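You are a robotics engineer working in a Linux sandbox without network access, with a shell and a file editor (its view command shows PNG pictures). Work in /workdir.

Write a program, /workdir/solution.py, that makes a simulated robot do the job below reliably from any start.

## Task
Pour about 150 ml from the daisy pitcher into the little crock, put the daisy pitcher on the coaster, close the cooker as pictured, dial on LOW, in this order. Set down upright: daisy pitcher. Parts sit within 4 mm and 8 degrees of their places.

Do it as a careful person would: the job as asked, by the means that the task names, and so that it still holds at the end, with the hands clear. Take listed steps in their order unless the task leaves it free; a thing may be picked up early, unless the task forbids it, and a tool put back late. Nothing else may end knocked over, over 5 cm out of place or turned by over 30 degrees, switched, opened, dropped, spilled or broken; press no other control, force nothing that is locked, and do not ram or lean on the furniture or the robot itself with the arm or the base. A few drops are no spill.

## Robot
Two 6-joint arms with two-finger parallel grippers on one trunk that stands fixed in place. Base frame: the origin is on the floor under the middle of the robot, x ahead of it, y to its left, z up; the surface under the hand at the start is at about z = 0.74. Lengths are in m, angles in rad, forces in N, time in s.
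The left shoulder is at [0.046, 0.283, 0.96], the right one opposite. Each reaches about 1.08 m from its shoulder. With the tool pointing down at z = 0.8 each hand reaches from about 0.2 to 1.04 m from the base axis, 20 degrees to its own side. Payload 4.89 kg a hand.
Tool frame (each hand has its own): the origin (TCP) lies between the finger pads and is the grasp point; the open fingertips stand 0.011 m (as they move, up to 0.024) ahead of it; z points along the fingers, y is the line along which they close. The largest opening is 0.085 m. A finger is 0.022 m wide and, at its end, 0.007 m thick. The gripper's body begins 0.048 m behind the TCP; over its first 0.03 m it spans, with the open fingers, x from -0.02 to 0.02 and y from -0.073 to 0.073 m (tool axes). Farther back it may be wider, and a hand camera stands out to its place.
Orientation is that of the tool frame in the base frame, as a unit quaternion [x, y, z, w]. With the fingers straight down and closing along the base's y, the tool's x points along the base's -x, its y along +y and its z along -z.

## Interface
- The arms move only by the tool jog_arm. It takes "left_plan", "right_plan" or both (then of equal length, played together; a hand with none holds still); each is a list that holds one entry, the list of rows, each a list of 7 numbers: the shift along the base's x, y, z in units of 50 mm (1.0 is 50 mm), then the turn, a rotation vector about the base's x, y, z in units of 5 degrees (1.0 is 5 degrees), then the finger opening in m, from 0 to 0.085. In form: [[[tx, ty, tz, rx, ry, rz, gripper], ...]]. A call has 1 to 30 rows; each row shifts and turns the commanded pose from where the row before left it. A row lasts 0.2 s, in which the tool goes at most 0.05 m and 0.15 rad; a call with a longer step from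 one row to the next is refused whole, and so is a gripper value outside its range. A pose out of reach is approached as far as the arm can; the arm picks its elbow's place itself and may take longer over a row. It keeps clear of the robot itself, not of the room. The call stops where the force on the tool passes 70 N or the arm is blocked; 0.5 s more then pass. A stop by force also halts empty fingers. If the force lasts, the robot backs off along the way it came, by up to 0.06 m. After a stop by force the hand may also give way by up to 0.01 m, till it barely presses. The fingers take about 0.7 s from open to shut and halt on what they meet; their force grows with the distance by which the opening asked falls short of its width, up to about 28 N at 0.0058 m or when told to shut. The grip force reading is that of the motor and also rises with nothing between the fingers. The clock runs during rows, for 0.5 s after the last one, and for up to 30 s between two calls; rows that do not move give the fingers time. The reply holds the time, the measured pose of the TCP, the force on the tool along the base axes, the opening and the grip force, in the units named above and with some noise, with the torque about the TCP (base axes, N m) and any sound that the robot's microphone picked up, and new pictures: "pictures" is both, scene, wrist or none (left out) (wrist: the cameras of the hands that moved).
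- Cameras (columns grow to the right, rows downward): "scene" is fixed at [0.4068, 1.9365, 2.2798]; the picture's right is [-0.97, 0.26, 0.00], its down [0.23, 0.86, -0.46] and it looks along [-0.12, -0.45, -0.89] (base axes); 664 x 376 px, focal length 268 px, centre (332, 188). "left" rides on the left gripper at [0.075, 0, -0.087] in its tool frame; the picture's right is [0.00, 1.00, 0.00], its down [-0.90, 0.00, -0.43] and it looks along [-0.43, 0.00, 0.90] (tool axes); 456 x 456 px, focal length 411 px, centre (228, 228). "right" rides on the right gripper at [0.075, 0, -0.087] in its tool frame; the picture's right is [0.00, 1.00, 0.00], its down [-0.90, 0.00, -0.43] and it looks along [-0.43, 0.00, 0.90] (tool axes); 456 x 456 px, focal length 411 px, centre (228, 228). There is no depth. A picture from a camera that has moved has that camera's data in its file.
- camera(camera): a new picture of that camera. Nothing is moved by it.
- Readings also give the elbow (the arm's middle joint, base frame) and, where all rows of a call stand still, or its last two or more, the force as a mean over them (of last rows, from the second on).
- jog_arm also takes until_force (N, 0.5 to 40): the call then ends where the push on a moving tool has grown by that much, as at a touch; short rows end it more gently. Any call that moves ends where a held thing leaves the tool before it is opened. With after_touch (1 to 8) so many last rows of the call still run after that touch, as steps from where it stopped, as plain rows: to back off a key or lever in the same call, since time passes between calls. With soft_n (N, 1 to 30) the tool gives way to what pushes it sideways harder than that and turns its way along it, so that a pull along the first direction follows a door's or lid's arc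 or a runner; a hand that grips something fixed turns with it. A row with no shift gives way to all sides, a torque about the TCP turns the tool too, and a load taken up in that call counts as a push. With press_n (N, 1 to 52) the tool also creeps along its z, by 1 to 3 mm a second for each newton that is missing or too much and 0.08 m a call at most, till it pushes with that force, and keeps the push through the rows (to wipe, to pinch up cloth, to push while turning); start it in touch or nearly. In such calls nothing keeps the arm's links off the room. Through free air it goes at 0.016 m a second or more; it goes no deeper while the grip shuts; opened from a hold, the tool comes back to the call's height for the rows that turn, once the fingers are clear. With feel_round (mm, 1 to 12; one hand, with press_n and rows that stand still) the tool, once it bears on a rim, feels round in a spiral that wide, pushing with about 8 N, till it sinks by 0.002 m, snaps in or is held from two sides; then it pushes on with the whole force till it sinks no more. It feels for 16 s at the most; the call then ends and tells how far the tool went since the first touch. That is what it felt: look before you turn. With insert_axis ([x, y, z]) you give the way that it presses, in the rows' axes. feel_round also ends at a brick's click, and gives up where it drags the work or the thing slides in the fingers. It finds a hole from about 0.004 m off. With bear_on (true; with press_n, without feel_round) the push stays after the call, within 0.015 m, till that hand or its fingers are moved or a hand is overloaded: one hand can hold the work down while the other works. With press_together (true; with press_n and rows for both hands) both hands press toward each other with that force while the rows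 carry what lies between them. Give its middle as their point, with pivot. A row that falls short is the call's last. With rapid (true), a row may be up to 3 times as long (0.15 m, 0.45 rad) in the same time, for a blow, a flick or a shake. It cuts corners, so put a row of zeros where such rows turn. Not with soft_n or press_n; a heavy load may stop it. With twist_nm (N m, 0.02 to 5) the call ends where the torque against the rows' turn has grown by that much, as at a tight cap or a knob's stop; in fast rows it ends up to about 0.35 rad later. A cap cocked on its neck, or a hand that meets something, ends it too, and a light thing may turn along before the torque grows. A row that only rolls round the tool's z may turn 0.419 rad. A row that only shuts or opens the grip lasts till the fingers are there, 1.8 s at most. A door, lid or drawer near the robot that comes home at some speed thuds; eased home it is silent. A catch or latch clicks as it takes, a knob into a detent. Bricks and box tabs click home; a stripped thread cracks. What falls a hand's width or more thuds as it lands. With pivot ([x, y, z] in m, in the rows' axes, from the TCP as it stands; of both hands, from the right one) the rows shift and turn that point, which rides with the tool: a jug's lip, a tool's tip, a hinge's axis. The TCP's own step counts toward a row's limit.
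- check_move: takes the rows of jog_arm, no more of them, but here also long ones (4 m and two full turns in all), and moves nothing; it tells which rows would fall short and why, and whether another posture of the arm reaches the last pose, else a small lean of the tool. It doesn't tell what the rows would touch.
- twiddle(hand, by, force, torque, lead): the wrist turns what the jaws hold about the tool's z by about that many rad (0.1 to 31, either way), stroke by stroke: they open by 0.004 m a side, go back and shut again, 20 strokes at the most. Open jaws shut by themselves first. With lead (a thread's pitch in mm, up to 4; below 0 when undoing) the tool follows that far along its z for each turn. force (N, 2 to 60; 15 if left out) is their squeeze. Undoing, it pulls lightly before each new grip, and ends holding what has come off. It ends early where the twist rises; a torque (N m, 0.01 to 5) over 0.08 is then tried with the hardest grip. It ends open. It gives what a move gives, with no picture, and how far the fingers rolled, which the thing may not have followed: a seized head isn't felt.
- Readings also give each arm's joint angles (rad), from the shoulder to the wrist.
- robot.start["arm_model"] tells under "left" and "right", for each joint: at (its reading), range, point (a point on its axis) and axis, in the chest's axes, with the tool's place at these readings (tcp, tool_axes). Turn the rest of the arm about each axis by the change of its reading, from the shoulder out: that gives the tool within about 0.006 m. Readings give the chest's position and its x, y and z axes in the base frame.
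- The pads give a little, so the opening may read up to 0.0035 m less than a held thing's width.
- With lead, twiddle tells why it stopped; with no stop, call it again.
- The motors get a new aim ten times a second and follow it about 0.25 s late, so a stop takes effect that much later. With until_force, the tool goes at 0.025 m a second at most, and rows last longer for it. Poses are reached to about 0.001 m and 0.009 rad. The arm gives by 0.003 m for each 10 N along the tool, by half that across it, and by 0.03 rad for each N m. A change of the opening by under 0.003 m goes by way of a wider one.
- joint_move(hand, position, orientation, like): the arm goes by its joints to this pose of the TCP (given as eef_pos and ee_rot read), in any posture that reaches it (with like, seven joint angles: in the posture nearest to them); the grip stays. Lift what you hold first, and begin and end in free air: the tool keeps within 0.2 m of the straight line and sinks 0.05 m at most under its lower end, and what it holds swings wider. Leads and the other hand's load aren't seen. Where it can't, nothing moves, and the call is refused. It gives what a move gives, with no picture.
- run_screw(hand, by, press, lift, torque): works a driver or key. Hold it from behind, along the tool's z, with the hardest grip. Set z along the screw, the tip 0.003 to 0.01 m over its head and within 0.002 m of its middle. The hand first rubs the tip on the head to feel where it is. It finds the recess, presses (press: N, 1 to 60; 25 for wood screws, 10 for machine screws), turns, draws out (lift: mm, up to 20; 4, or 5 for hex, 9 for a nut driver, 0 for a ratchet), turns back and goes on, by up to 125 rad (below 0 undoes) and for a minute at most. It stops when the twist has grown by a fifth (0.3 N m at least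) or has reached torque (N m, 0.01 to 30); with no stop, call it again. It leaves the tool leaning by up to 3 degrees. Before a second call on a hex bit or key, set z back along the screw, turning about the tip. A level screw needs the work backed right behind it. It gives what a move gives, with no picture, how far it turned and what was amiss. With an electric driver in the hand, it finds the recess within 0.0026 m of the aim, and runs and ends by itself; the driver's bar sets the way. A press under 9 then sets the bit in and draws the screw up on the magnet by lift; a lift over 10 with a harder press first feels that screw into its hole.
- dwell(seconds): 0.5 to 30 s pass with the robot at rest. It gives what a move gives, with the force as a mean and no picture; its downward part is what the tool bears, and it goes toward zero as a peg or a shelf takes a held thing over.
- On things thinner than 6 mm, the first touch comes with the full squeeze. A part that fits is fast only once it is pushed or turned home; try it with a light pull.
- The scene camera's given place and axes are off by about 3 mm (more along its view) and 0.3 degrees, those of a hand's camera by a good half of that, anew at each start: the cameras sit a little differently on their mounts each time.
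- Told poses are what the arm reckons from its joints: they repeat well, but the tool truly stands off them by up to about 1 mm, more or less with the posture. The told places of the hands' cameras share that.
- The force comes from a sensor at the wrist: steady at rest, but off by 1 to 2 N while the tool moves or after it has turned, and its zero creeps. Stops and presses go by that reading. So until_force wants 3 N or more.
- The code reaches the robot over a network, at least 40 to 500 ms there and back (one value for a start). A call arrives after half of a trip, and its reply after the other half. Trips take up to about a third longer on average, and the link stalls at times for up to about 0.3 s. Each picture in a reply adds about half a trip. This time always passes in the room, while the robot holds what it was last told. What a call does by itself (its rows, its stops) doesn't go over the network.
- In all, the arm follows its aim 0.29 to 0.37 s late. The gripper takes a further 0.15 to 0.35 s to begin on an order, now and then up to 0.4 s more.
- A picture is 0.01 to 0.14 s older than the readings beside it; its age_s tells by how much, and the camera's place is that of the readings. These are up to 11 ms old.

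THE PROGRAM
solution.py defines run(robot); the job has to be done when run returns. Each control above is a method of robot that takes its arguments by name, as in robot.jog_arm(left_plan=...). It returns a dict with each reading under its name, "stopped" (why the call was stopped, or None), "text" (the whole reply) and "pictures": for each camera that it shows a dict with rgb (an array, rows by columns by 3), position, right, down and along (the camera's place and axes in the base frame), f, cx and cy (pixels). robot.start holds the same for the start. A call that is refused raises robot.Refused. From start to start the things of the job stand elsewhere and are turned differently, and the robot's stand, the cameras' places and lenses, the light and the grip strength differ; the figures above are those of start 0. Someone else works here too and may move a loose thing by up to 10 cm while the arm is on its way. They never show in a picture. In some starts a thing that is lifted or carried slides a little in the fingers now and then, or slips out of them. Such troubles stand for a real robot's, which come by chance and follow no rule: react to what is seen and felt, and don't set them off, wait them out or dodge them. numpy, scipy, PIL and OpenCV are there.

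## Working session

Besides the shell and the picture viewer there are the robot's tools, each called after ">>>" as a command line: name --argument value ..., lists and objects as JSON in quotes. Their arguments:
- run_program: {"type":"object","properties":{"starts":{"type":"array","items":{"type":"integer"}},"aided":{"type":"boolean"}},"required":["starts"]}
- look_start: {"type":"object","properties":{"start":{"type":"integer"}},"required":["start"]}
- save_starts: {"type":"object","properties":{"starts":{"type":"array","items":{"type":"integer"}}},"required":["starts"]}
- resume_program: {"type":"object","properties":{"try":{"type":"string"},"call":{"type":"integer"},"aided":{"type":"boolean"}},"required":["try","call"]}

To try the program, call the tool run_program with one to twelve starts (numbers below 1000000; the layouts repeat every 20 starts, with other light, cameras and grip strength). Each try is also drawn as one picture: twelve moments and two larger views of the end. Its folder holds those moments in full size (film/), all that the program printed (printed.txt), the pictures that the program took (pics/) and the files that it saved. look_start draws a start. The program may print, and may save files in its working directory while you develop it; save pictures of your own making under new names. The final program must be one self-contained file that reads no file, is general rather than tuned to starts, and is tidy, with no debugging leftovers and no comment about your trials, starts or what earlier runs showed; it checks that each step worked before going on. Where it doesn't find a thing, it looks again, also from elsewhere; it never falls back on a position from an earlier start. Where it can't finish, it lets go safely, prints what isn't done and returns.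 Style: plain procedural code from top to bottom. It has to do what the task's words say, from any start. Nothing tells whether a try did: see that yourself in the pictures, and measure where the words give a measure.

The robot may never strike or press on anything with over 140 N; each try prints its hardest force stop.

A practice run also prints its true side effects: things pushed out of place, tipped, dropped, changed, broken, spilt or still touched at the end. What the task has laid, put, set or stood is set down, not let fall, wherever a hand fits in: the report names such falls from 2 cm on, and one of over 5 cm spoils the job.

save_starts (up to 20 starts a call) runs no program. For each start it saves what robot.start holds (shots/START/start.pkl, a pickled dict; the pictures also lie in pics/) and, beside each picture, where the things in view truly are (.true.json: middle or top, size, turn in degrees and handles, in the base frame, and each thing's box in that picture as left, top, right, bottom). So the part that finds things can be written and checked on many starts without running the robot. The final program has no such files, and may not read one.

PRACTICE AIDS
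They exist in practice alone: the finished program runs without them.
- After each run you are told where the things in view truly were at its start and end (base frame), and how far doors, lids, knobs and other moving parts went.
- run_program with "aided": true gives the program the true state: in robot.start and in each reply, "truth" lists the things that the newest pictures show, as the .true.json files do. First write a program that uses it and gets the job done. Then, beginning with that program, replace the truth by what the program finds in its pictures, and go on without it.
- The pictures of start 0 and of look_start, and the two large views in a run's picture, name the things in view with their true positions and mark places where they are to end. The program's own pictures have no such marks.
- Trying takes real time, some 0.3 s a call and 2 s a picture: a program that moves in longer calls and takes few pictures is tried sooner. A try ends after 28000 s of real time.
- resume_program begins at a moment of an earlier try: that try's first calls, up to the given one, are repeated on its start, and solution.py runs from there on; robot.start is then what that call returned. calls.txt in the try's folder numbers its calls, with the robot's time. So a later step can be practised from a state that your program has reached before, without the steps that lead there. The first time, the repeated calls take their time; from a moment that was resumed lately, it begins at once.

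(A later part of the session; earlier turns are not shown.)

```bash
cd /workdir; cp -r parts parts_024; python3 dev/margins.py 024 | grep -E "^F|pitcher|coaster|support pour|lower"; grep -E "check_hold pitcher|inspect_pitcher [0-9N]|PRINT|MOVED|plan_" runs/024_start168/log.txt | grep -v "^  " | sed 's/(0\..s)//' | cut -c1-135 | head -48
```

```text
F fit_thermometer>fit_thermometer>lower n17 med -1.32 | -9.22(174.147) -6.13(167.151) -5.21(177.167)
F fit_thermometer>take>feel_to n9 med -4.10 | -9.04(177.138) -7.17(174.137) -6.75(177.157)
F shut_clips>shut_clip>feel_to n16 med -4.37 | -13.70(177.120) -11.81(173.122) -7.53(167.124)
F shut_clips>shut_clip>set_grip n40 med -4.10 | -9.63(173.113) -9.12(174.113) -9.04(167.116)
F shut_clips>shut_clips>shut_clip n56 med -0.79 | -15.64(174.112) -13.53(167.115) -10.37(167.126)
F twist_thermometer>twist_thermometer>feel_to n9 med -2.79 | -11.17(177.179) -4.87(173.159) -3.24(177.189)
confirm coaster put_pitcher_on_coaster:watch n16 med 0.85 | 0.63(170#116) 0.68(177#60) 0.69(180#82)
confirm pitcher pour:take n60 med 0.92 | 0.72(177#31) 0.79(168#89) 0.80(168#114)
confirm pitcher put_pitcher_on_coaster: n8 med 0.93 | 0.87(170#114) 0.88(180#80) 0.92(168#164)
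lower fit_lid n8 med -1.50 | -2.40(168#213) -2.00(170#153) -2.00(180#122)
lower fit_seal n8 med -2.55 | -4.00(174#77) -3.40(173#78) -2.80(177#78)
lower fit_thermometer n9 med -0.50 | -2.20(168#260) -1.10(174#147) -0.80(177#167)
lower pour n3 med -0.30 | -0.40(168#100) -0.30(180#39) -0.20(170#37)
lower put_back n3 med -0.80 | -1.90(168#78) -0.80(168#48) -0.60(170#71)
lower put_pitcher_on_coaster n8 med -0.15 | -0.60(173#55) -0.40(170#111) -0.30(167#56)
sight pitcher True n15 med 0.95 | 0.94(168#118) 0.94(168#82) 0.94(174#22)
support pour n10 med 0.72 | 0.38(170#95) 0.40(170#61) 0.54(179#40)
#20 52 plan_pouring_grip left z[ 0.3978  0.0846 -0.9135] 
#37 93 check_hold pitcher sup [0.98] d[0.  0.  0.8] r[-0.3 -0.   0.8] err [-0.3 -0.   0.6] tilt 0.4/0 
#37 93 inspect_pitcher 179 ml err [-0.5  0.2  0.1] tilt 0.5/0 
#39 97 check_hold pitcher sup [0.74] d[-13.9   0.1  -2.5] r[ 0.3 19.2 -0.4] err [-0.6 -0.   0.7] tilt 13.7/15 
#41 102 check_hold pitcher sup [0.82] d[-1.2  0.   0.1] r[-0.  -0.   0.5] err [ 0.3 -0.4  0.7] tilt 0.3/0 
#41 102 inspect_pitcher 184 ml err [-3.3 -1.1  2.3] tilt 1.3/0 
#41 102 PRINT Trouble: the pitcher has slid in the fingers.
#45 109 check_hold pitcher sup [0.9] d[-3.1 -1.2  4.2] r[ 0.2  0.  -3.4] err [0.2 0.2 1. ] tilt 0.2/0 
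#45 109 inspect_pitcher 181 ml err [0.1 0.  0.4] tilt 0.6/0 
#52 122 plan_pouring_grip left z[ 0.3978  0.0846 -0.9135] 
#68 156 check_hold pitcher sup [0.99] d[-2.  -0.2  2.6] r[ 0.8  0.  -1.7] err [1.5 0.3 2.1] tilt 0.3/1 
#68 156 inspect_pitcher 181 ml err [0.2 0.3 1. ] tilt 1.3/1 
#70 159 check_hold pitcher sup [0.8] d[-11.3   0.4  -2.8] r[ 0.5 17.3 -0.8] err [-1.9  0.2 -0.4] tilt 15.4/17 
#72 164 check_hold pitcher sup [0.84] d[-0.1  0.1  0.1] r[ 0.   0.  -0.1] err [-1.3 -0.2  0.3] tilt 0.2/1 
#72 164 inspect_pitcher 177 ml err [-3.   0.3  2.6] tilt 0.4/1 
#72 164 PRINT Trouble: the pitcher has slid in the fingers.
#76 172 check_hold pitcher sup [0.83] d[ 0.3  0.  -0.1] r[-0.  -0.   0.1] err [-3.6  1.1  2.3] tilt 0.1/1 
#76 172 inspect_pitcher 177 ml err [-3.7  1.3  2.2] tilt 0.3/1 
#82 184 plan_pouring_grip None 
#82 184 plan_pouring_grip right z[ 0.4891  0.104  -0.866 ] 
#82 184 plan_shift left z[-0.1504 -0.0868 -0.9848] (1.7s)
#97 224 check_hold pitcher sup [0.94] d[0.3 0.  1.3] r[-0.1 -0.   0.6] err [-0.5  1.   0.6] tilt 0.2/0 
#97 224 inspect_pitcher 178 ml err [0.1 0.7 0.3] tilt 0.4/0 
#104 238 plan_pouring_grip right z[ 0.4891  0.104  -0.866 ] 
#116 270 PRINT Trouble: the pitcher slipped out of the fingers.
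#118 273 plan_pouring_grip right z[ 0.4568  0.2034 -0.866 ] (1.1s)
#139 327 check_hold pitcher sup [0.97] d[-0.3 -0.1  1. ] r[-0.  0.  0.] err [ 0.6 -0.6  0.3] tilt 0.4/0 
#139 327 inspect_pitcher 178 ml err [ 0.6 -0.2 -0.3] tilt 0.4/0 
#141 331 check_hold pitcher sup [0.96] d[-0.8 -0.1 -0.6] r[-0.3 -0.   0.5] err [0.3 0.6 1.5] tilt 32.0/30 
#142 336 check_hold pitcher sup [0.84] d[-0.6 -0.1 -0.8] r[-0.4 -0.   0.7] err [ 0.2 -1.1  2.3] tilt 71.7/69 
#143 340 check_hold pitcher sup [0.95] d[-0.8 -0.1 -0.7] r[-0.7 -0.   1.3] err [ 0.3 -1.3  1.6] tilt 80.7/78 
#145 347 check_hold pitcher sup [0.97] d[-0.8 -0.1 -0.7] r[-0.5 -0.   0.8] err [1.  2.  0.2] tilt 0.2/2 
#145 347 inspect_pitcher 25 ml err [ 1.1  0.4 -0.8] tilt 2.2/2 
#147 351 check_hold pitcher sup [0.96] d[ 0.5 -0.  -0.3] r[-0.4 -0.   0.8] err [ 1.4 -0.6 -0. ] tilt 32.1/32 
#148 356 check_hold pitcher sup [0.96] d[ 0.5 -0.1 -0.3] r[-0.3 -0.   0.5] err [ 1.2 -0.8  0.1] tilt 71.4/71 
#149 361 check_hold pitcher sup [0.96] d[ 0.5 -0.1 -0.3] r[-0.4 -0.   0.7] err [ 0.9 -0.9 -0.1] tilt 80.8/80 
#151 368 check_hold pitcher sup [0.96] d[ 0.3 -0.  -0.3] r[-0.5 -0.   0.9] err [0.7 0.3 0.5] tilt 0.3/1 
#151 368 inspect_pitcher 17 ml err [ 0.4  0.6 -0.1] tilt 0.3/1 
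#152 370 PRINT Poured about 149 ml.
#159 386 check_hold pitcher sup [0.95] d[ 0.5 -0.  -0.2] r[-0.3 -0.   0.6] err [0.1 0.5 0.5] tilt 0.5/0 
#159 386 inspect_pitcher 32 ml err [-0.6  0.2  0.1] tilt 0.5/0 
#195 486 MOVED dial thermometer [ 2. -2.  0.] since #194 [0.442 0.068 0.755] 144.0 87
#196 491 PRINT Trouble: the lid slipped out of the fingers.
#227 568 MOVED right lid clip [19. 20. 19.] since #226 [ 0.588 -0.026  0.852] None 
#238 604 MOVED left lid clip [-20. -21.  19.] since #237 [0.705 0.088 0.852] None 
#246 625 plan_head_grip left z[ 0.4605 -0.0002 -0.8877] 
#246 625 plan_head_grip left z[ 0.4605 -0.0002 -0.8877] 
#286 735 PRINT The job is done.
```

```bash
cd /workdir && grep -E "check_hold pitcher|inspect_pitcher [0-9N]|PRINT|MOVED" runs/024_start170/log.txt | grep -v "^  " | sed 's/(0\..s)//' | cut -c1-135 | sed -n 3,16p; grep MOVED runs/024_start1{74,79,73,80,77,67}/log.txt | cut -c1-150
```

```text
#59 173 check_hold pitcher sup [0.99] d[-0.7 -0.   0.6] r[-0.7 -0.   1. ] err [ 1.5 -0.6  0.2] tilt 0.4/0 
#59 173 inspect_pitcher 181 ml err [ 0.9 -0.3  0. ] tilt 0.8/0 
#61 177 check_hold pitcher sup [0.98] d[-3.   0.  -1.3] r[ 0.  0. -0.] err [-1.4  2.4  4.8] tilt 32.1/26 
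#62 182 check_hold pitcher sup [0.88] d[-14.9   0.1  -4.9] r[ 0.3 24.9 -0.3] err [ 2.  -1.9 -3.3] tilt 46.0/49 
#64 189 check_hold pitcher sup [0.97] d[ 0.1 -0.1 -0.1] r[ 0.   0.  -0.1] err [ 3.3 -3.5 -0.5] tilt 0.3/3 
#64 189 inspect_pitcher None ml err [ 3.3 -3.5 -0.5] tilt 0.3/3 
#65 191 check_hold pitcher sup [0.97] d[ 0. -0. -0.] r[ 0.  0. -0.] err [ 3.3 -3.5 -0.5] tilt 0.3/3 
#65 191 inspect_pitcher None ml err [ 3.3 -3.5 -0.5] tilt 0.3/3 
#65 191 PRINT Trouble: the level in the pitcher can't be seen.
#69 199 check_hold pitcher sup [0.98] d[-0.  0.  0.] r[ 0.  0. -0.] err [ 4.9 -1.2 -0.2] tilt 0.2/3 
#69 199 inspect_pitcher 136 ml err [ 1.  -0.8  0.5] tilt 3.0/3 
#93 254 check_hold pitcher sup [0.98] d[-0.4  0.2  1.3] r[ 0.4  0.  -0.5] err [ 0.3 -1.   0.7] tilt 0.2/0 
#93 254 inspect_pitcher 140 ml err [ 0.1 -0.8  0.3] tilt 0.4/0 
#95 258 check_hold pitcher sup [0.95] d[ 0.2  0.  -0.1] r[ 0.2 -0.  -0.3] err [ 0.4 -0.7  0.2] tilt 32.0/32 
runs/024_start174/log.txt:#78 218 MOVED lid seal [-1. -1. -3.] since #77 [0.648 0.032 0.852] -129.0 0
runs/024_start174/log.txt:#112 326 MOVED right lid clip [16. 20. 18.] since #111 [ 0.585 -0.026  0.851] None 
runs/024_start174/log.txt:#123 363 MOVED left lid clip [-21. -20.  18.] since #122 [0.704 0.087 0.851] None 
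runs/024_start179/log.txt:#80 230 MOVED lid seal [ 0.  0. -3.] since #79 [0.648 0.032 0.852] -138.0 0
runs/024_start179/log.txt:#114 337 MOVED right lid clip [20. 19. 19.] since #113 [ 0.589 -0.027  0.852] None 
runs/024_start179/log.txt:#125 374 MOVED left lid clip [-20. -20.  18.] since #124 [0.704 0.089 0.851] None 
runs/024_start173/log.txt:#79 198 MOVED lid seal [ 0.  0. -3.] since #78 [ 0.647 -0.11   0.852] -129.0 0
runs/024_start173/log.txt:#112 285 MOVED right lid clip [19. 20. 18.] since #111 [ 0.588 -0.168  0.851] None 
runs/024_start173/log.txt:#124 319 MOVED left lid clip [-20. -19.  19.] since #123 [ 0.705 -0.052  0.852] None 
runs/024_start180/log.txt:#117 341 MOVED dial thermometer [-2. -3.  0.] since #110 [ 0.692 -0.083  0.755] 52.0 87
runs/024_start180/log.txt:#135 388 MOVED right lid clip [19. 20. 18.] since #134 [0.658 0.045 0.851] None 
runs/024_start180/log.txt:#147 421 MOVED left lid clip [-8. -8. 13.] since #146 [0.788 0.171 0.846] None 
runs/024_start180/log.txt:#151 430 MOVED left lid clip [-13. -12.   5.] since #150 [0.775 0.159 0.852] None 
runs/024_start177/log.txt:#111 301 MOVED right lid clip [-2. 27. 19.] since #110 [ 0.533 -0.053  0.852] None 
runs/024_start177/log.txt:#122 336 MOVED left lid clip [ -2. -28.  19.] since #121 [0.534 0.111 0.852] None 
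runs/024_start167/log.txt:#115 356 MOVED right lid clip [20. 20. 18.] since #114 [0.624 0.08  0.851] None 
runs/024_start167/log.txt:#126 389 MOVED left lid clip [-21. -21.  20.] since #125 [0.74  0.194 0.853] None 
```

```bash
cd /workdir && wc -l parts/*.py && cat parts/00_head.py parts/10_geom.py parts/20_arm.py parts/30_motion.py
```

```text
   54 parts/00_head.py
  118 parts/10_geom.py
   82 parts/20_arm.py
  264 parts/30_motion.py
  163 parts/40_vision.py
  175 parts/45_things.py
  268 parts/50_find.py
  309 parts/60_pour.py
  390 parts/70_close.py
   68 parts/90_run.py
 1891 total
"""Fill and close the little slow cooker.

Pours 150 ml from the daisy pitcher into the crock, stands the pitcher on the coaster,
then follows the leaflet: seal, lid, both clips, thermometer, dial on LOW.
Everything is found with the two hand cameras. Lengths are in m, bearings in degrees.
"""

import itertools

import cv2
import numpy as np
from scipy import ndimage
from scipy.optimize import brentq, least_squares
from scipy.spatial.transform import Rotation

UP = np.array([0.0, 0.0, 1.0])

# The robot.
HANDS = ("left", "right")
OTHER = {"left": "right", "right": "left"}
SIDE = {"left": -1, "right": 1}
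UPPER_ARM, FOREARM, WRIST_ACROSS, WRIST_LINK, WRIST_TO_TCP = 0.425, 0.392, 0.134, 0.1, 0.242
JOINT_LOW = np.array([-1.9, -1.2, 0.25, -1.05, 0.35, -2.98])
JOINT_HIGH = np.array([1.9, 1.8, 2.75, 4.2, 2.8, 2.98])
WIDE_OPEN = 0.085
MOUNT = np.eye(4)   # a hand's camera in its tool frame
MOUNT[:3, :3] = Rotation.from_euler("zy", [90, -25.5], degrees=True).as_matrix()
MOUNT[:3, 3] = 0.075, 0.0, -0.087

# The things, as heights above the floor and as sizes.
TABLE = 0.74
CROCK_TOP, FLANGE_RADIUS, COOKER_RADIUS = TABLE + 0.112, 0.0697, 0.075
HINGE_OUT, HINGE_DOWN, CLIP_OPEN, CLIP_WIDTH = 0.083, 0.03, 70.0, 0.024
DIAL = np.array([0.102, 0.0, -0.066])   # the middle of the dial's top, from the crock's
DIAL_LOW = 90.0   # clockwise from OFF
PITCHER_RADIUS, PITCHER_BORE, PITCHER_HEIGHT, PITCHER_DEPTH, SPOUT_OUT = 0.0287, 0.026, 0.12, 0.116, 0.0355
SPOUT_SILL = 0.111   # above the pitcher's floor
COASTER_RADIUS, COASTER_TOP = 0.056, TABLE + 0.006
SEAL_INNER, SEAL_OUTER, SEAL_SEATED = 0.0595, 0.069, TABLE + 0.116
LID_RADIUS, KNOB_RADIUS, KNOB_SEATED = 0.07, 0.0138, TABLE + 0.156
HEAD_RADIUS, HEAD_THICKNESS = 0.017, 0.012
PROBE_TIP = np.array([0.111, 0.0, 0.0])
NEEDLE_PICTURED = -70.0   # the bearing of the thermometer's needle in the leaflet, from the dial's side

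POUR_ML = 150.0

state = {}   # the robot, its newest readings, what its hands hold and how far the job has come
scene = {}   # the poses (4 x 4) in which the things were last seen


class Trouble(Exception):
    """A step could not be done."""


# ---------------------------------------------------------------- geometry

def unit(v):
    v = np.asarray(v, float)
    return v / np.maximum(np.linalg.norm(v, axis=-1, keepdims=True), 1e-12)


def heading(degrees):
    """Level unit vectors at these bearings."""
    a = np.radians(degrees)
    return np.stack([np.cos(a), np.sin(a), np.zeros_like(a)], -1)


def bearing(v):
    return float(np.degrees(np.arctan2(v[1], v[0])))


def wrap(degrees):
    return (degrees + 180.0) % 360.0 - 180.0


def angle_between(a, b):
    return float(np.degrees(np.arccos(np.clip(unit(a) @ unit(b), -1, 1))))


def at_height(point, z):
    return np.array([point[0], point[1], z], float)


def level_gap(a, b):
    return float(np.hypot(a[0] - b[0], a[1] - b[1]))


def gap(a, b):
    """The distance between the origins of two poses."""
    return float(np.linalg.norm(a[:3, 3] - b[:3, 3]))


def frame(origin, z, x):
    """A 4 x 4 pose with this z axis, and its x axis as near to x as can be."""
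    z = unit(z)
    x = unit(x - z * np.dot(x, z))
    pose = np.eye(4)
    pose[:3] = np.column_stack([x, np.cross(z, x), z, origin])
    return pose


def standing(origin, toward=0.0):
    """An upright pose with its x axis at this bearing."""
    return frame(origin, UP, heading(toward))


def facing(pose):
    return bearing(pose[:3, 0])


def backed(tool, distance):
    return shifted(tool, -distance * tool[:3, 2])


def shifted(pose, shift):
    pose = pose.copy()
    pose[:3, 3] += shift
    return pose


def turned(pose, axis, degrees, about):
    """The pose turned round an axis through the point `about`."""
    turn = np.eye(4)
    turn[:3, :3] = Rotation.from_rotvec(unit(axis) * np.radians(degrees)).as_matrix()
    turn[:3, 3] = about - turn[:3, :3] @ about
    return turn @ pose


def stepped(pose, axes, steps):
    """The pose moved by each of the steps: a shift and a rotation vector in the frame `axes`."""
    moves = np.tile(np.eye(4), (len(steps), 1, 1))
    moves[:, :3, 3] = np.asarray(steps)[:, :3]
    moves[:, :3, :3] = Rotation.from_rotvec(np.asarray(steps)[:, 3:]).as_matrix()
    return axes @ moves @ np.linalg.inv(axes) @ pose


def apply(pose, points):
    return np.asarray(points, float) @ pose[:3, :3].T + pose[:3, 3]


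def difference(a, b):
    """The shift and the rotation vector that lead from pose a to pose b."""
    return b[:3, 3] - a[:3, 3], Rotation.from_matrix(b[:3, :3] @ a[:3, :3].T).as_rotvec()


def line(a, b, step=0.04, turn=0.12, ease=False):
    """Poses on the straight way from a (left out) to b."""
    shift, spin = difference(a, b)
    rows = max(np.linalg.norm(shift) / step, np.linalg.norm(spin) / turn)
    count = max(1, int(np.ceil(rows * (1.5 if ease else 1.0))))
    part = np.arange(1, count + 1) / count
    if ease:
        part = part * part * (3 - 2 * part)
    poses = np.tile(a, (count, 1, 1))
    poses[:, :3, 3] += part[:, None] * shift
    poses[:, :3, :3] = Rotation.from_rotvec(part[:, None] * spin).as_matrix() @ a[:3, :3]
    return list(poses)


def tool_pose(point, side, lean=0.0, ahead=0.0):
    """The tool pointing down with its camera toward the bearing `side`, its fingers
    swung that way by `lean` degrees, and `point` lying `ahead` of the TCP."""
    s, c = np.sin(np.radians(lean)), np.cos(np.radians(lean))
    z = s * heading(side) - c * UP
    return frame(point - ahead * z, z, c * heading(side) + s * UP)


def fingertip(opening):
    """How far the fingertips stand ahead of the TCP at this opening."""
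    return np.sqrt(0.05715 ** 2 - (opening / 2 - 0.005) ** 2) - 0.0328


# ---------------------------------------------------------------- arm model

def arm_points(hand, joints):
    """Shoulder, elbow, three wrist points and the tool pose for rows of six joint angles."""
    q = np.atleast_2d(joints).T[:, :, None]
    s = SIDE[hand]
    out = heading(np.degrees(s * q[0, :, 0]))
    across = np.cross(UP, out)
    shoulder = state["shoulder"][hand] + 0 * out
    elbow = shoulder + UPPER_ARM * (np.sin(q[1]) * out + np.cos(q[1]) * UP)
    wrist1 = elbow + FOREARM * (np.sin(q[1] + q[2]) * out + np.cos(q[1] + q[2]) * UP)
    wrist2 = wrist1 + s * WRIST_ACROSS * across
    dip = q[1] + q[2] - q[3]
    link = np.cos(dip) * out - np.sin(dip) * UP
    wrist3 = wrist2 + WRIST_LINK * link
    z = -np.sin(q[4]) * np.cross(link, across) + s * np.cos(q[4]) * across
    x = -np.cos(q[5]) * link - s * np.sin(q[5]) * np.cross(z, link)
    tool = np.tile(np.eye(4), (len(z), 1, 1))
    tool[:, :3] = np.stack([x, np.cross(z, x), z, wrist3 + WRIST_TO_TCP * z], -1)
    return shoulder, elbow, wrist1, wrist2, wrist3, tool


def solve_joints(hand, poses):
    """Elbow-up joint angles for tool poses, and how far (rad) each stays from the arm's limits."""
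    poses = np.reshape(poses, (-1, 4, 4))
    s = SIDE[hand]
    x, z = poses[:, :3, 0], poses[:, :3, 2]
    wrist = poses[:, :3, 3] - WRIST_TO_TCP * z - state["shoulder"][hand]
    spread = np.maximum(np.hypot(wrist[:, 0], wrist[:, 1]), WRIST_ACROSS)
    swing = np.arctan2(wrist[:, 1], wrist[:, 0]) - np.arcsin(s * WRIST_ACROSS / spread)
    out = heading(np.degrees(swing))
    across = np.cross(UP, out)
    sideways = np.sum(z * across, 1)
    link = unit(np.cross(z, across))
    dip = np.arctan2(-link[:, 2], np.sum(link * out, 1))
    wrist1 = wrist - WRIST_LINK * link
    far, high = np.sum(wrist1 * out, 1), wrist1[:, 2]
    bend = (far ** 2 + high ** 2 - UPPER_ARM ** 2 - FOREARM ** 2) / (2 * UPPER_ARM * FOREARM)
    elbow = np.arccos(np.clip(bend, -1, 1))
    lift = np.arctan2(far, high) - np.arctan2(FOREARM * np.sin(elbow), UPPER_ARM + FOREARM * np.cos(elbow))
    roll = np.arctan2(-s * np.sum(x * np.cross(z, link), 1), -np.sum(x * link, 1))
    joints = np.column_stack([s * swing, lift, elbow, lift + elbow - dip,
                              np.arccos(np.clip(s * sideways, -1, 1)), roll])
    spare = np.minimum(joints - JOINT_LOW, JOINT_HIGH - joints).min(1)
    return joints, np.where(spread < 0.25, -1.0, spare)


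def hand_balls(opening):
    """The gripper and its camera as balls (x, y, z, radius) in the tool frame; the pads come first."""
    tip, half = fingertip(opening), opening / 2
    knuckle = np.array([0, 0.053 + 0.1 * opening, -0.063 - 0.25 * opening, 0.012])
    joint = np.array([0.006, half + 0.024, tip - 0.05, 0.01])
    finger = np.array([[0.008, half + 0.0035, tip - 0.003, 0.0038], [0.005, half + 0.007, tip - 0.019, 0.007],
                       [0.003, half + 0.01, tip - 0.036, 0.01], [0.011, half + 0.008, tip - 0.05, 0.009],
                       joint, (joint + knuckle) / 2, knuckle])
    mirrors = np.array([[a, b, 1, 1] for a in (1, -1) for b in (1, -1)])
    body = [[0, 0.014, -0.066, 0.021], [0, -0.014, -0.066, 0.021], [0, 0, -0.12, 0.044], [0, 0, -0.175, 0.046],
            [0, 0, -0.242, 0.06], [-0.042, 0, -0.1, 0.025], [0.08, 0, -0.099, 0.026]]
    return np.vstack([(finger[:, None] * mirrors).reshape(-1, 4), body])


def arm_balls(hand, joints, opening, load=()):
    """Centres (rows of joints, balls, 3) and radii of balls that cover a hand, its arm and its load."""
    shoulder, elbow, wrist1, wrist2, _, tool = arm_points(hand, joints)
    local = np.vstack([hand_balls(opening), np.reshape(load, (-1, 4))])
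    near = np.einsum("nij,bj->nbi", tool[:, :3, :3], local[:, :3]) + tool[:, None, :3, 3]
    links = [wrist2] + [wrist1 + t * (elbow - wrist1) for t in np.linspace(0, 1, 6)]
    links += [elbow + wrist2 - wrist1 + t * (shoulder - elbow) for t in np.linspace(0, 1, 5)]
    radii = np.concatenate([local[:, 3], [0.062] * 2, [0.05] * 4, [0.07] * 6])
    return np.concatenate([near, np.stack(links, 1)], 1), radii


def solid_distance(points, solid):
    """Distance from points to a box (pose, three half sizes) or an upright cylinder (pose, two)."""
    pose, half = solid
    local = np.abs((points - pose[:3, 3]) @ pose[:3, :3])
    if len(half) == 2:
        local = np.stack([np.hypot(local[..., 0], local[..., 1]), local[..., 2]], -1)
    over = local - half
    return np.linalg.norm(np.maximum(over, 0), axis=-1) + np.minimum(over.max(-1), 0)


# ---------------------------------------------------------------- keeping clear

# The things' frames have z up. Cooker: middle of the crock's top, x to the dial. Pitcher: middle of
# the rim, x to the spout. Thermometer: middle of the head, x to the tip. Leaflet: middle of its foot,
# x to the reader. Board: top of its block, x along the board. The others: middle of the top.
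# Their parts are boxes (three half sizes) and cylinders (radius, half height) round a middle.
SHAPES = {
    "cooker": [("cooker", (0, 0, -0.056), (COOKER_RADIUS, 0.056)), ("cooker", (0, 0, -0.03), (0.021, 0.091, 0.008)),
               ("panel", (0.1, 0, -0.098), (0.03, 0.04, 0.014)), ("dial", (0.102, 0, -0.075), (0.016, 0.009))],
    "pitcher": [("pitcher", (0, 0, -0.06), (PITCHER_RADIUS, 0.06)), ("handle", (-0.044, 0, -0.053), (0.017, 0.005, 0.036))],
    "coaster": [("coaster", (0, 0, -0.003), (COASTER_RADIUS, 0.003))],
    "seal": [("seal", (0, 0, -0.004), (SEAL_OUTER, 0.004))],
    "lid": [("lid", (0, 0, -0.041), (LID_RADIUS, 0.009)), ("knob", (0, 0, -0.016), (KNOB_RADIUS, 0.016))],
    "thermometer": [("thermometer", (0, 0, 0), (0.006, 0.016, 0.016)), ("thermometer", (0.056, 0, 0), (0.055, 0.002, 0.002))],
    "board": [("block", (0, 0, -0.028), (0.015, 0.015, 0.028)), ("board", (0.14, 0.045, -0.05), (0.178, 0.085, 0.005))],
    "wall": [("wall", (-0.5, 0, 0), (0.5, 0.9, 1.5))],
}

# Balls (x, y, z, radius) that cover a thing while it is carried.
BALLS = {
    "pitcher": np.array([[0, 0, -z, 0.031] for z in (0.02, 0.045, 0.07, 0.095)]
                        + [[-0.05, 0, -z, 0.016] for z in (0.03, 0.06)]
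                        + [[*0.022 * heading(a)[:2], -0.111, 0.009] for a in (0.0, 90.0, 180.0, 270.0)]),
    "seal": np.array([[*0.064 * heading(a)[:2], -0.004, 0.008] for a in np.arange(0.0, 360.0, 20.0)]),
    "lid": np.array([[*0.056 * heading(a)[:2], -0.038, 0.015] for a in np.arange(0.0, 360.0, 30.0)]),
    "thermometer": np.array([[x, 0, 0, 0.004] for x in np.linspace(0.02, PROBE_TIP[0], 8)]),
}


def clip_pose(side, angle):
    """A clip in the cooker's frame: origin on its hinge, z along its arm, x outward."""
    hinge = HINGE_OUT * heading(side) - HINGE_DOWN * UP
    return turned(standing(hinge, side), heading(side + 90), angle, hinge)


def carried(name, in_hand):
    return np.column_stack([apply(in_hand, BALLS[name][:, :3]), BALLS[name][:, 3]])


def load_of(hand):
    return carried(*state["held"][hand]) if hand in state["held"] else ()


def solids():
    """What the arms must keep clear of, as (name, solid) pairs."""
    def part(pose, middle, half):
        return shifted(pose, pose[:3, :3] @ middle), half

    found = [("table", part(np.eye(4), (0.6, 0, TABLE - 0.5), (2, 2, 0.5))),
             ("trunk", part(np.eye(4), (-0.03, 0, 0.7), (0.17, 0.55, 0.1)))]
    for name, pose in scene.items():
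        found += [(label, part(pose, middle, half)) for label, middle, half in SHAPES.get(name, [])]
    if "cooker" in scene:
        for side, angle in state["clips"].items():
            clip = scene["cooker"] @ clip_pose(side, angle)
            found += [("clips", part(clip, (0, 0, 0.023), (0.003, 0.012, 0.023))),
                      ("clips", part(clip, (-0.004, 0, 0.043), (0.02, 0.012, 0.004)))]
    if "leaflet" in scene:
        foot = scene["leaflet"]
        found.append(("leaflet", part(turned(foot, foot[:3, 1], -28, foot[:3, 3]), (-0.075, 0, 0.15), (0.08, 0.22, 0.155))))
    return found


def parking_pose(hand):
    """Up and aside, out of the other hand's way."""
    for swing in (15.0, 40.0, 65.0, 85.0):
        place = state["shoulder"][hand] + 0.36 * heading(-SIDE[hand] * swing) + 0.26 * UP
        if "cooker" not in scene or level_gap(place, scene["cooker"][:3, 3]) > 0.45:
            break
    return tool_pose(place, 180 - SIDE[hand] * swing)


def room_between(hand, joints, opening, load, parked=False):
    """The distance from the arm and its load to the other arm, less a margin, for each row of joints."""
    far = OTHER[hand]
    centres, radii = arm_balls(hand, joints, opening, load)
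    posture = solve_joints(far, parking_pose(far))[0] if parked else joints_of(far)
    theirs, sizes = arm_balls(far, posture, width_of(far), load_of(far))
    return (np.linalg.norm(centres[:, :, None] - theirs[0], axis=-1) - radii[:, None] - sizes).min((1, 2)) - 0.015


def clearance(hand, joints, opening, load=(), skip=(), other=False):
    """The least distance from the arm and its load to anything else, for each row of joints."""
    centres, radii = arm_balls(hand, joints, opening, load)
    gaps = []
    for name, solid in solids():
        if name not in skip:
            gaps.append((solid_distance(centres, solid) - radii).min(1))
    own = np.linalg.norm(centres[:, :-12, None] - centres[:, None, -10:], axis=-1)
    gaps.append((own - radii[:-12, None] - radii[-10:]).min((1, 2)) + 0.01)
    if other:
        gaps.append(room_between(hand, joints, opening, load))
    return np.min(gaps, 0)


def strain(hand, poses, opening, load=(), skip=()):
    """How awkward a run of tool poses is: 0 with room to spare, inf if it can't be done.
    A hand that holds something already may use the margin that its plans have left."""
    joints, spare = solve_joints(hand, poses)
    if spare.min() < -0.06 * (hand in state["held"]) or np.abs(np.diff(joints, axis=0)).max(initial=0) > 1.3:
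        return np.inf
    room = clearance(hand, joints, opening, load, skip).min()
    if room < 0.002 or room_between(hand, joints[[0, -1]], opening, load, parked=True).min() < 0.025:
        return np.inf
    return 2 * max(0.0, 1 - spare.min() / 0.3) ** 2 + 5 * max(0.0, 1 - room / 0.025) ** 2


def cheapest(options, extra_cost):
    """The (cost, *choice) option that is cheapest with extra_cost(*choice) added; None if none works.
    Each new attempt at a step weighs the options a little differently, so as not to repeat a failure."""
    whims = np.random.default_rng(state["attempt"]).uniform(0, 0.4 * state["attempt"], len(options))
    costs = whims + [option[0] for option in options]
    best, least = None, np.inf
    for index in np.argsort(costs, kind="stable"):
        if costs[index] >= least:
            break
        cost = costs[index] + extra_cost(*options[index][1:])
        if cost < least:
            best, least = options[index][1:], cost
    return best


# ---------------------------------------------------------------- moving

def pose_of(hand):
    pose = np.eye(4)
    pose[:3, :3] = Rotation.from_quat(state["readings"][hand + "_ee_rot"]).as_matrix()
    pose[:3, 3] = state["readings"][hand + "_eef_pos"]
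    return pose


def joints_of(hand):
    return np.delete(state["readings"][hand + "_joint angles"], 2)


def width_of(hand):
    return state["readings"][hand + "_grip_width"]


def play(hand, poses, rest=0, **options):
    """Lead the tool through the poses, one row each, then rest. Returns why it stopped, or None."""
    rows, last = [], pose_of(hand)
    for pose in poses:
        for part in line(last, pose, 0.048, 0.145):
            shift, spin = difference(last, part)
            rows.append([*(shift / 0.05), *(np.degrees(spin) / 5)])
            last = part
    rows = [[float(v) for v in [*row, state["opening"][hand]]] for row in rows + [[0] * 6] * rest]
    for first in range(0, len(rows), 30):
        reply = state["robot"].jog_arm(**{hand + "_plan": [rows[first:first + 30]]}, **options)
        state["readings"] = reply
        if hand in state["held"] and width_of(hand) < 0.6 * state["held width"]:
            name, in_hand = state["held"].pop(hand)
            state["lost"][name] = pose_of(hand) @ in_hand
            raise Trouble(f"the {name} slipped out of the fingers")
        if reply["stopped"]:
            return reply["stopped"]
    return None


def go(hand, pose, step=0.035, **options):
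    return play(hand, line(pose_of(hand), pose, step, ease="until_force" not in options), **options)


def settle(hand, pose, point=(0, 0, 0), within=0.0006):
    """Nudge the tool until the point that it carries (tool axes) is where `pose` would put it."""
    for _ in range(3):
        miss = apply(pose, point) - apply(pose_of(hand), point)
        if np.abs(miss).max() < within or play(hand, [shifted(pose_of(hand), 0.8 * miss)]):
            return


def feel_to(hand, goal, retreat):
    """Go gently to the goal. A hand that meets something on the way goes to `retreat` instead."""
    go(hand, goal, 0.005, until_force=5)
    if gap(pose_of(hand), goal) > 0.004:
        go(hand, retreat)
        raise Trouble(f"the {hand} hand met something on its way")
    settle(hand, goal, within=0.001)


def set_grip(hand, opening):
    state["opening"][hand] = opening
    play(hand, [], rest=4)
    return width_of(hand)


def joint_line(stations):
    """Rows of joint angles that lead through the stations."""
    rows = [stations[0]]
    for a, b in zip(stations, stations[1:]):
        count = max(2, int(np.ceil(np.abs((b - a) * [2, 2, 1.5, 1, 1, 1]).max() / 0.09)))
        part = np.arange(1, count + 1)[:, None] / count
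        rows += list(a + (b - a) * part * part * (3 - 2 * part))
    return np.array(rows)


def free_route(hand, goal):
    """Stations (joint angles) of a clear way to the goal pose, or None. It may lead back the way that the hand came."""
    start = pose_of(hand)

    def raised(pose, lift):
        inward = unit(at_height(state["shoulder"][hand] - pose[:3, 3], 0))
        for pull in (0.0, 0.4, 1.0):
            joints, spare = solve_joints(hand, shifted(pose, lift * (UP + pull * inward)))
            if lift and spare[0] > 0:
                return [joints[0]]
        return []

    ends, spare = solve_joints(hand, [start, goal])
    alone, shared = (clearance(hand, ends[1:], width_of(hand), load_of(hand), other=other)[0] for other in (False, True))
    if spare[1] < -0.06 or shared < min(alone, 0.02):
        return None
    tucked = np.array([ends[:, 0].mean(), -0.1, 1.5, 1.4, np.pi / 2, ends[:, 5].mean()])
    lifts = sorted(itertools.product((0.0, 0.08, 0.18), repeat=2), key=sum)
    plain = [raised(start, rise) + middle + raised(goal, drop) for middle in ([], [tucked]) for rise, drop in lifts]
    plain += [state["came by"][hand][::-1] + stations for stations in ([], [tucked])]
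    chance = np.random.default_rng(0)
    roundabout = [list(np.clip(ends + chance.normal(0, wide, (2, 6)), JOINT_LOW, JOINT_HIGH)) for wide in np.linspace(0.1, 0.5, 100)]
    for wanted, stations in [*itertools.product((0.035, 0.012), plain), *itertools.product((0.025,), roundabout)]:
        route = joint_line([ends[0], *stations, ends[1]])
        room = clearance(hand, route, max(width_of(hand), state["opening"][hand]), load_of(hand), other=True)
        places = arm_points(hand, route)[-1][:, :3, 3]
        allowed = [room[end] - 0.004 + 0.2 * np.linalg.norm(places - places[end], axis=1) for end in (0, -1)]
        if np.all(room >= np.minimum(wanted, np.minimum(*allowed))):
            return [ends[0], *stations, ends[1]]
    return None


def detour(hand, goal):
    """How much farther (rad) the joints go on a clear way to the goal than on the straight one."""
    route = free_route(hand, goal)
    if route is None:
        return np.inf
    return np.linalg.norm(np.diff(route, axis=0), axis=1).sum() - np.linalg.norm(route[-1] - route[0])


def travel(hand, goal, turns=2):
    """Take the tool to a pose by a clear way. The hands make way for each other, by so many turns at most."""
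    route = free_route(hand, goal)
    if route is None and turns and OTHER[hand] not in state["held"]:
        park(OTHER[hand], turns - 1)
        route = free_route(hand, goal)
    if route is None:
        raise Trouble(f"there is no clear way for the {hand} hand")
    state["came by"][hand] = route[:-1]
    stopped = play(hand, list(arm_points(hand, joint_line(route)[1:])[-1]))
    if gap(pose_of(hand), goal) > 0.01:
        raise Trouble(f"the {hand} hand was held up ({stopped})")


def park(hand, turns=1):
    if gap(pose_of(hand), parking_pose(hand)) > 0.02:
        travel(hand, parking_pose(hand), turns)


def reach(hand, goal, opening):
    """Travel with the fingers at this opening, and with the other hand out of the way."""
    park(OTHER[hand])
    if opening != state["opening"][hand]:
        set_grip(hand, opening)
    travel(hand, goal)
```

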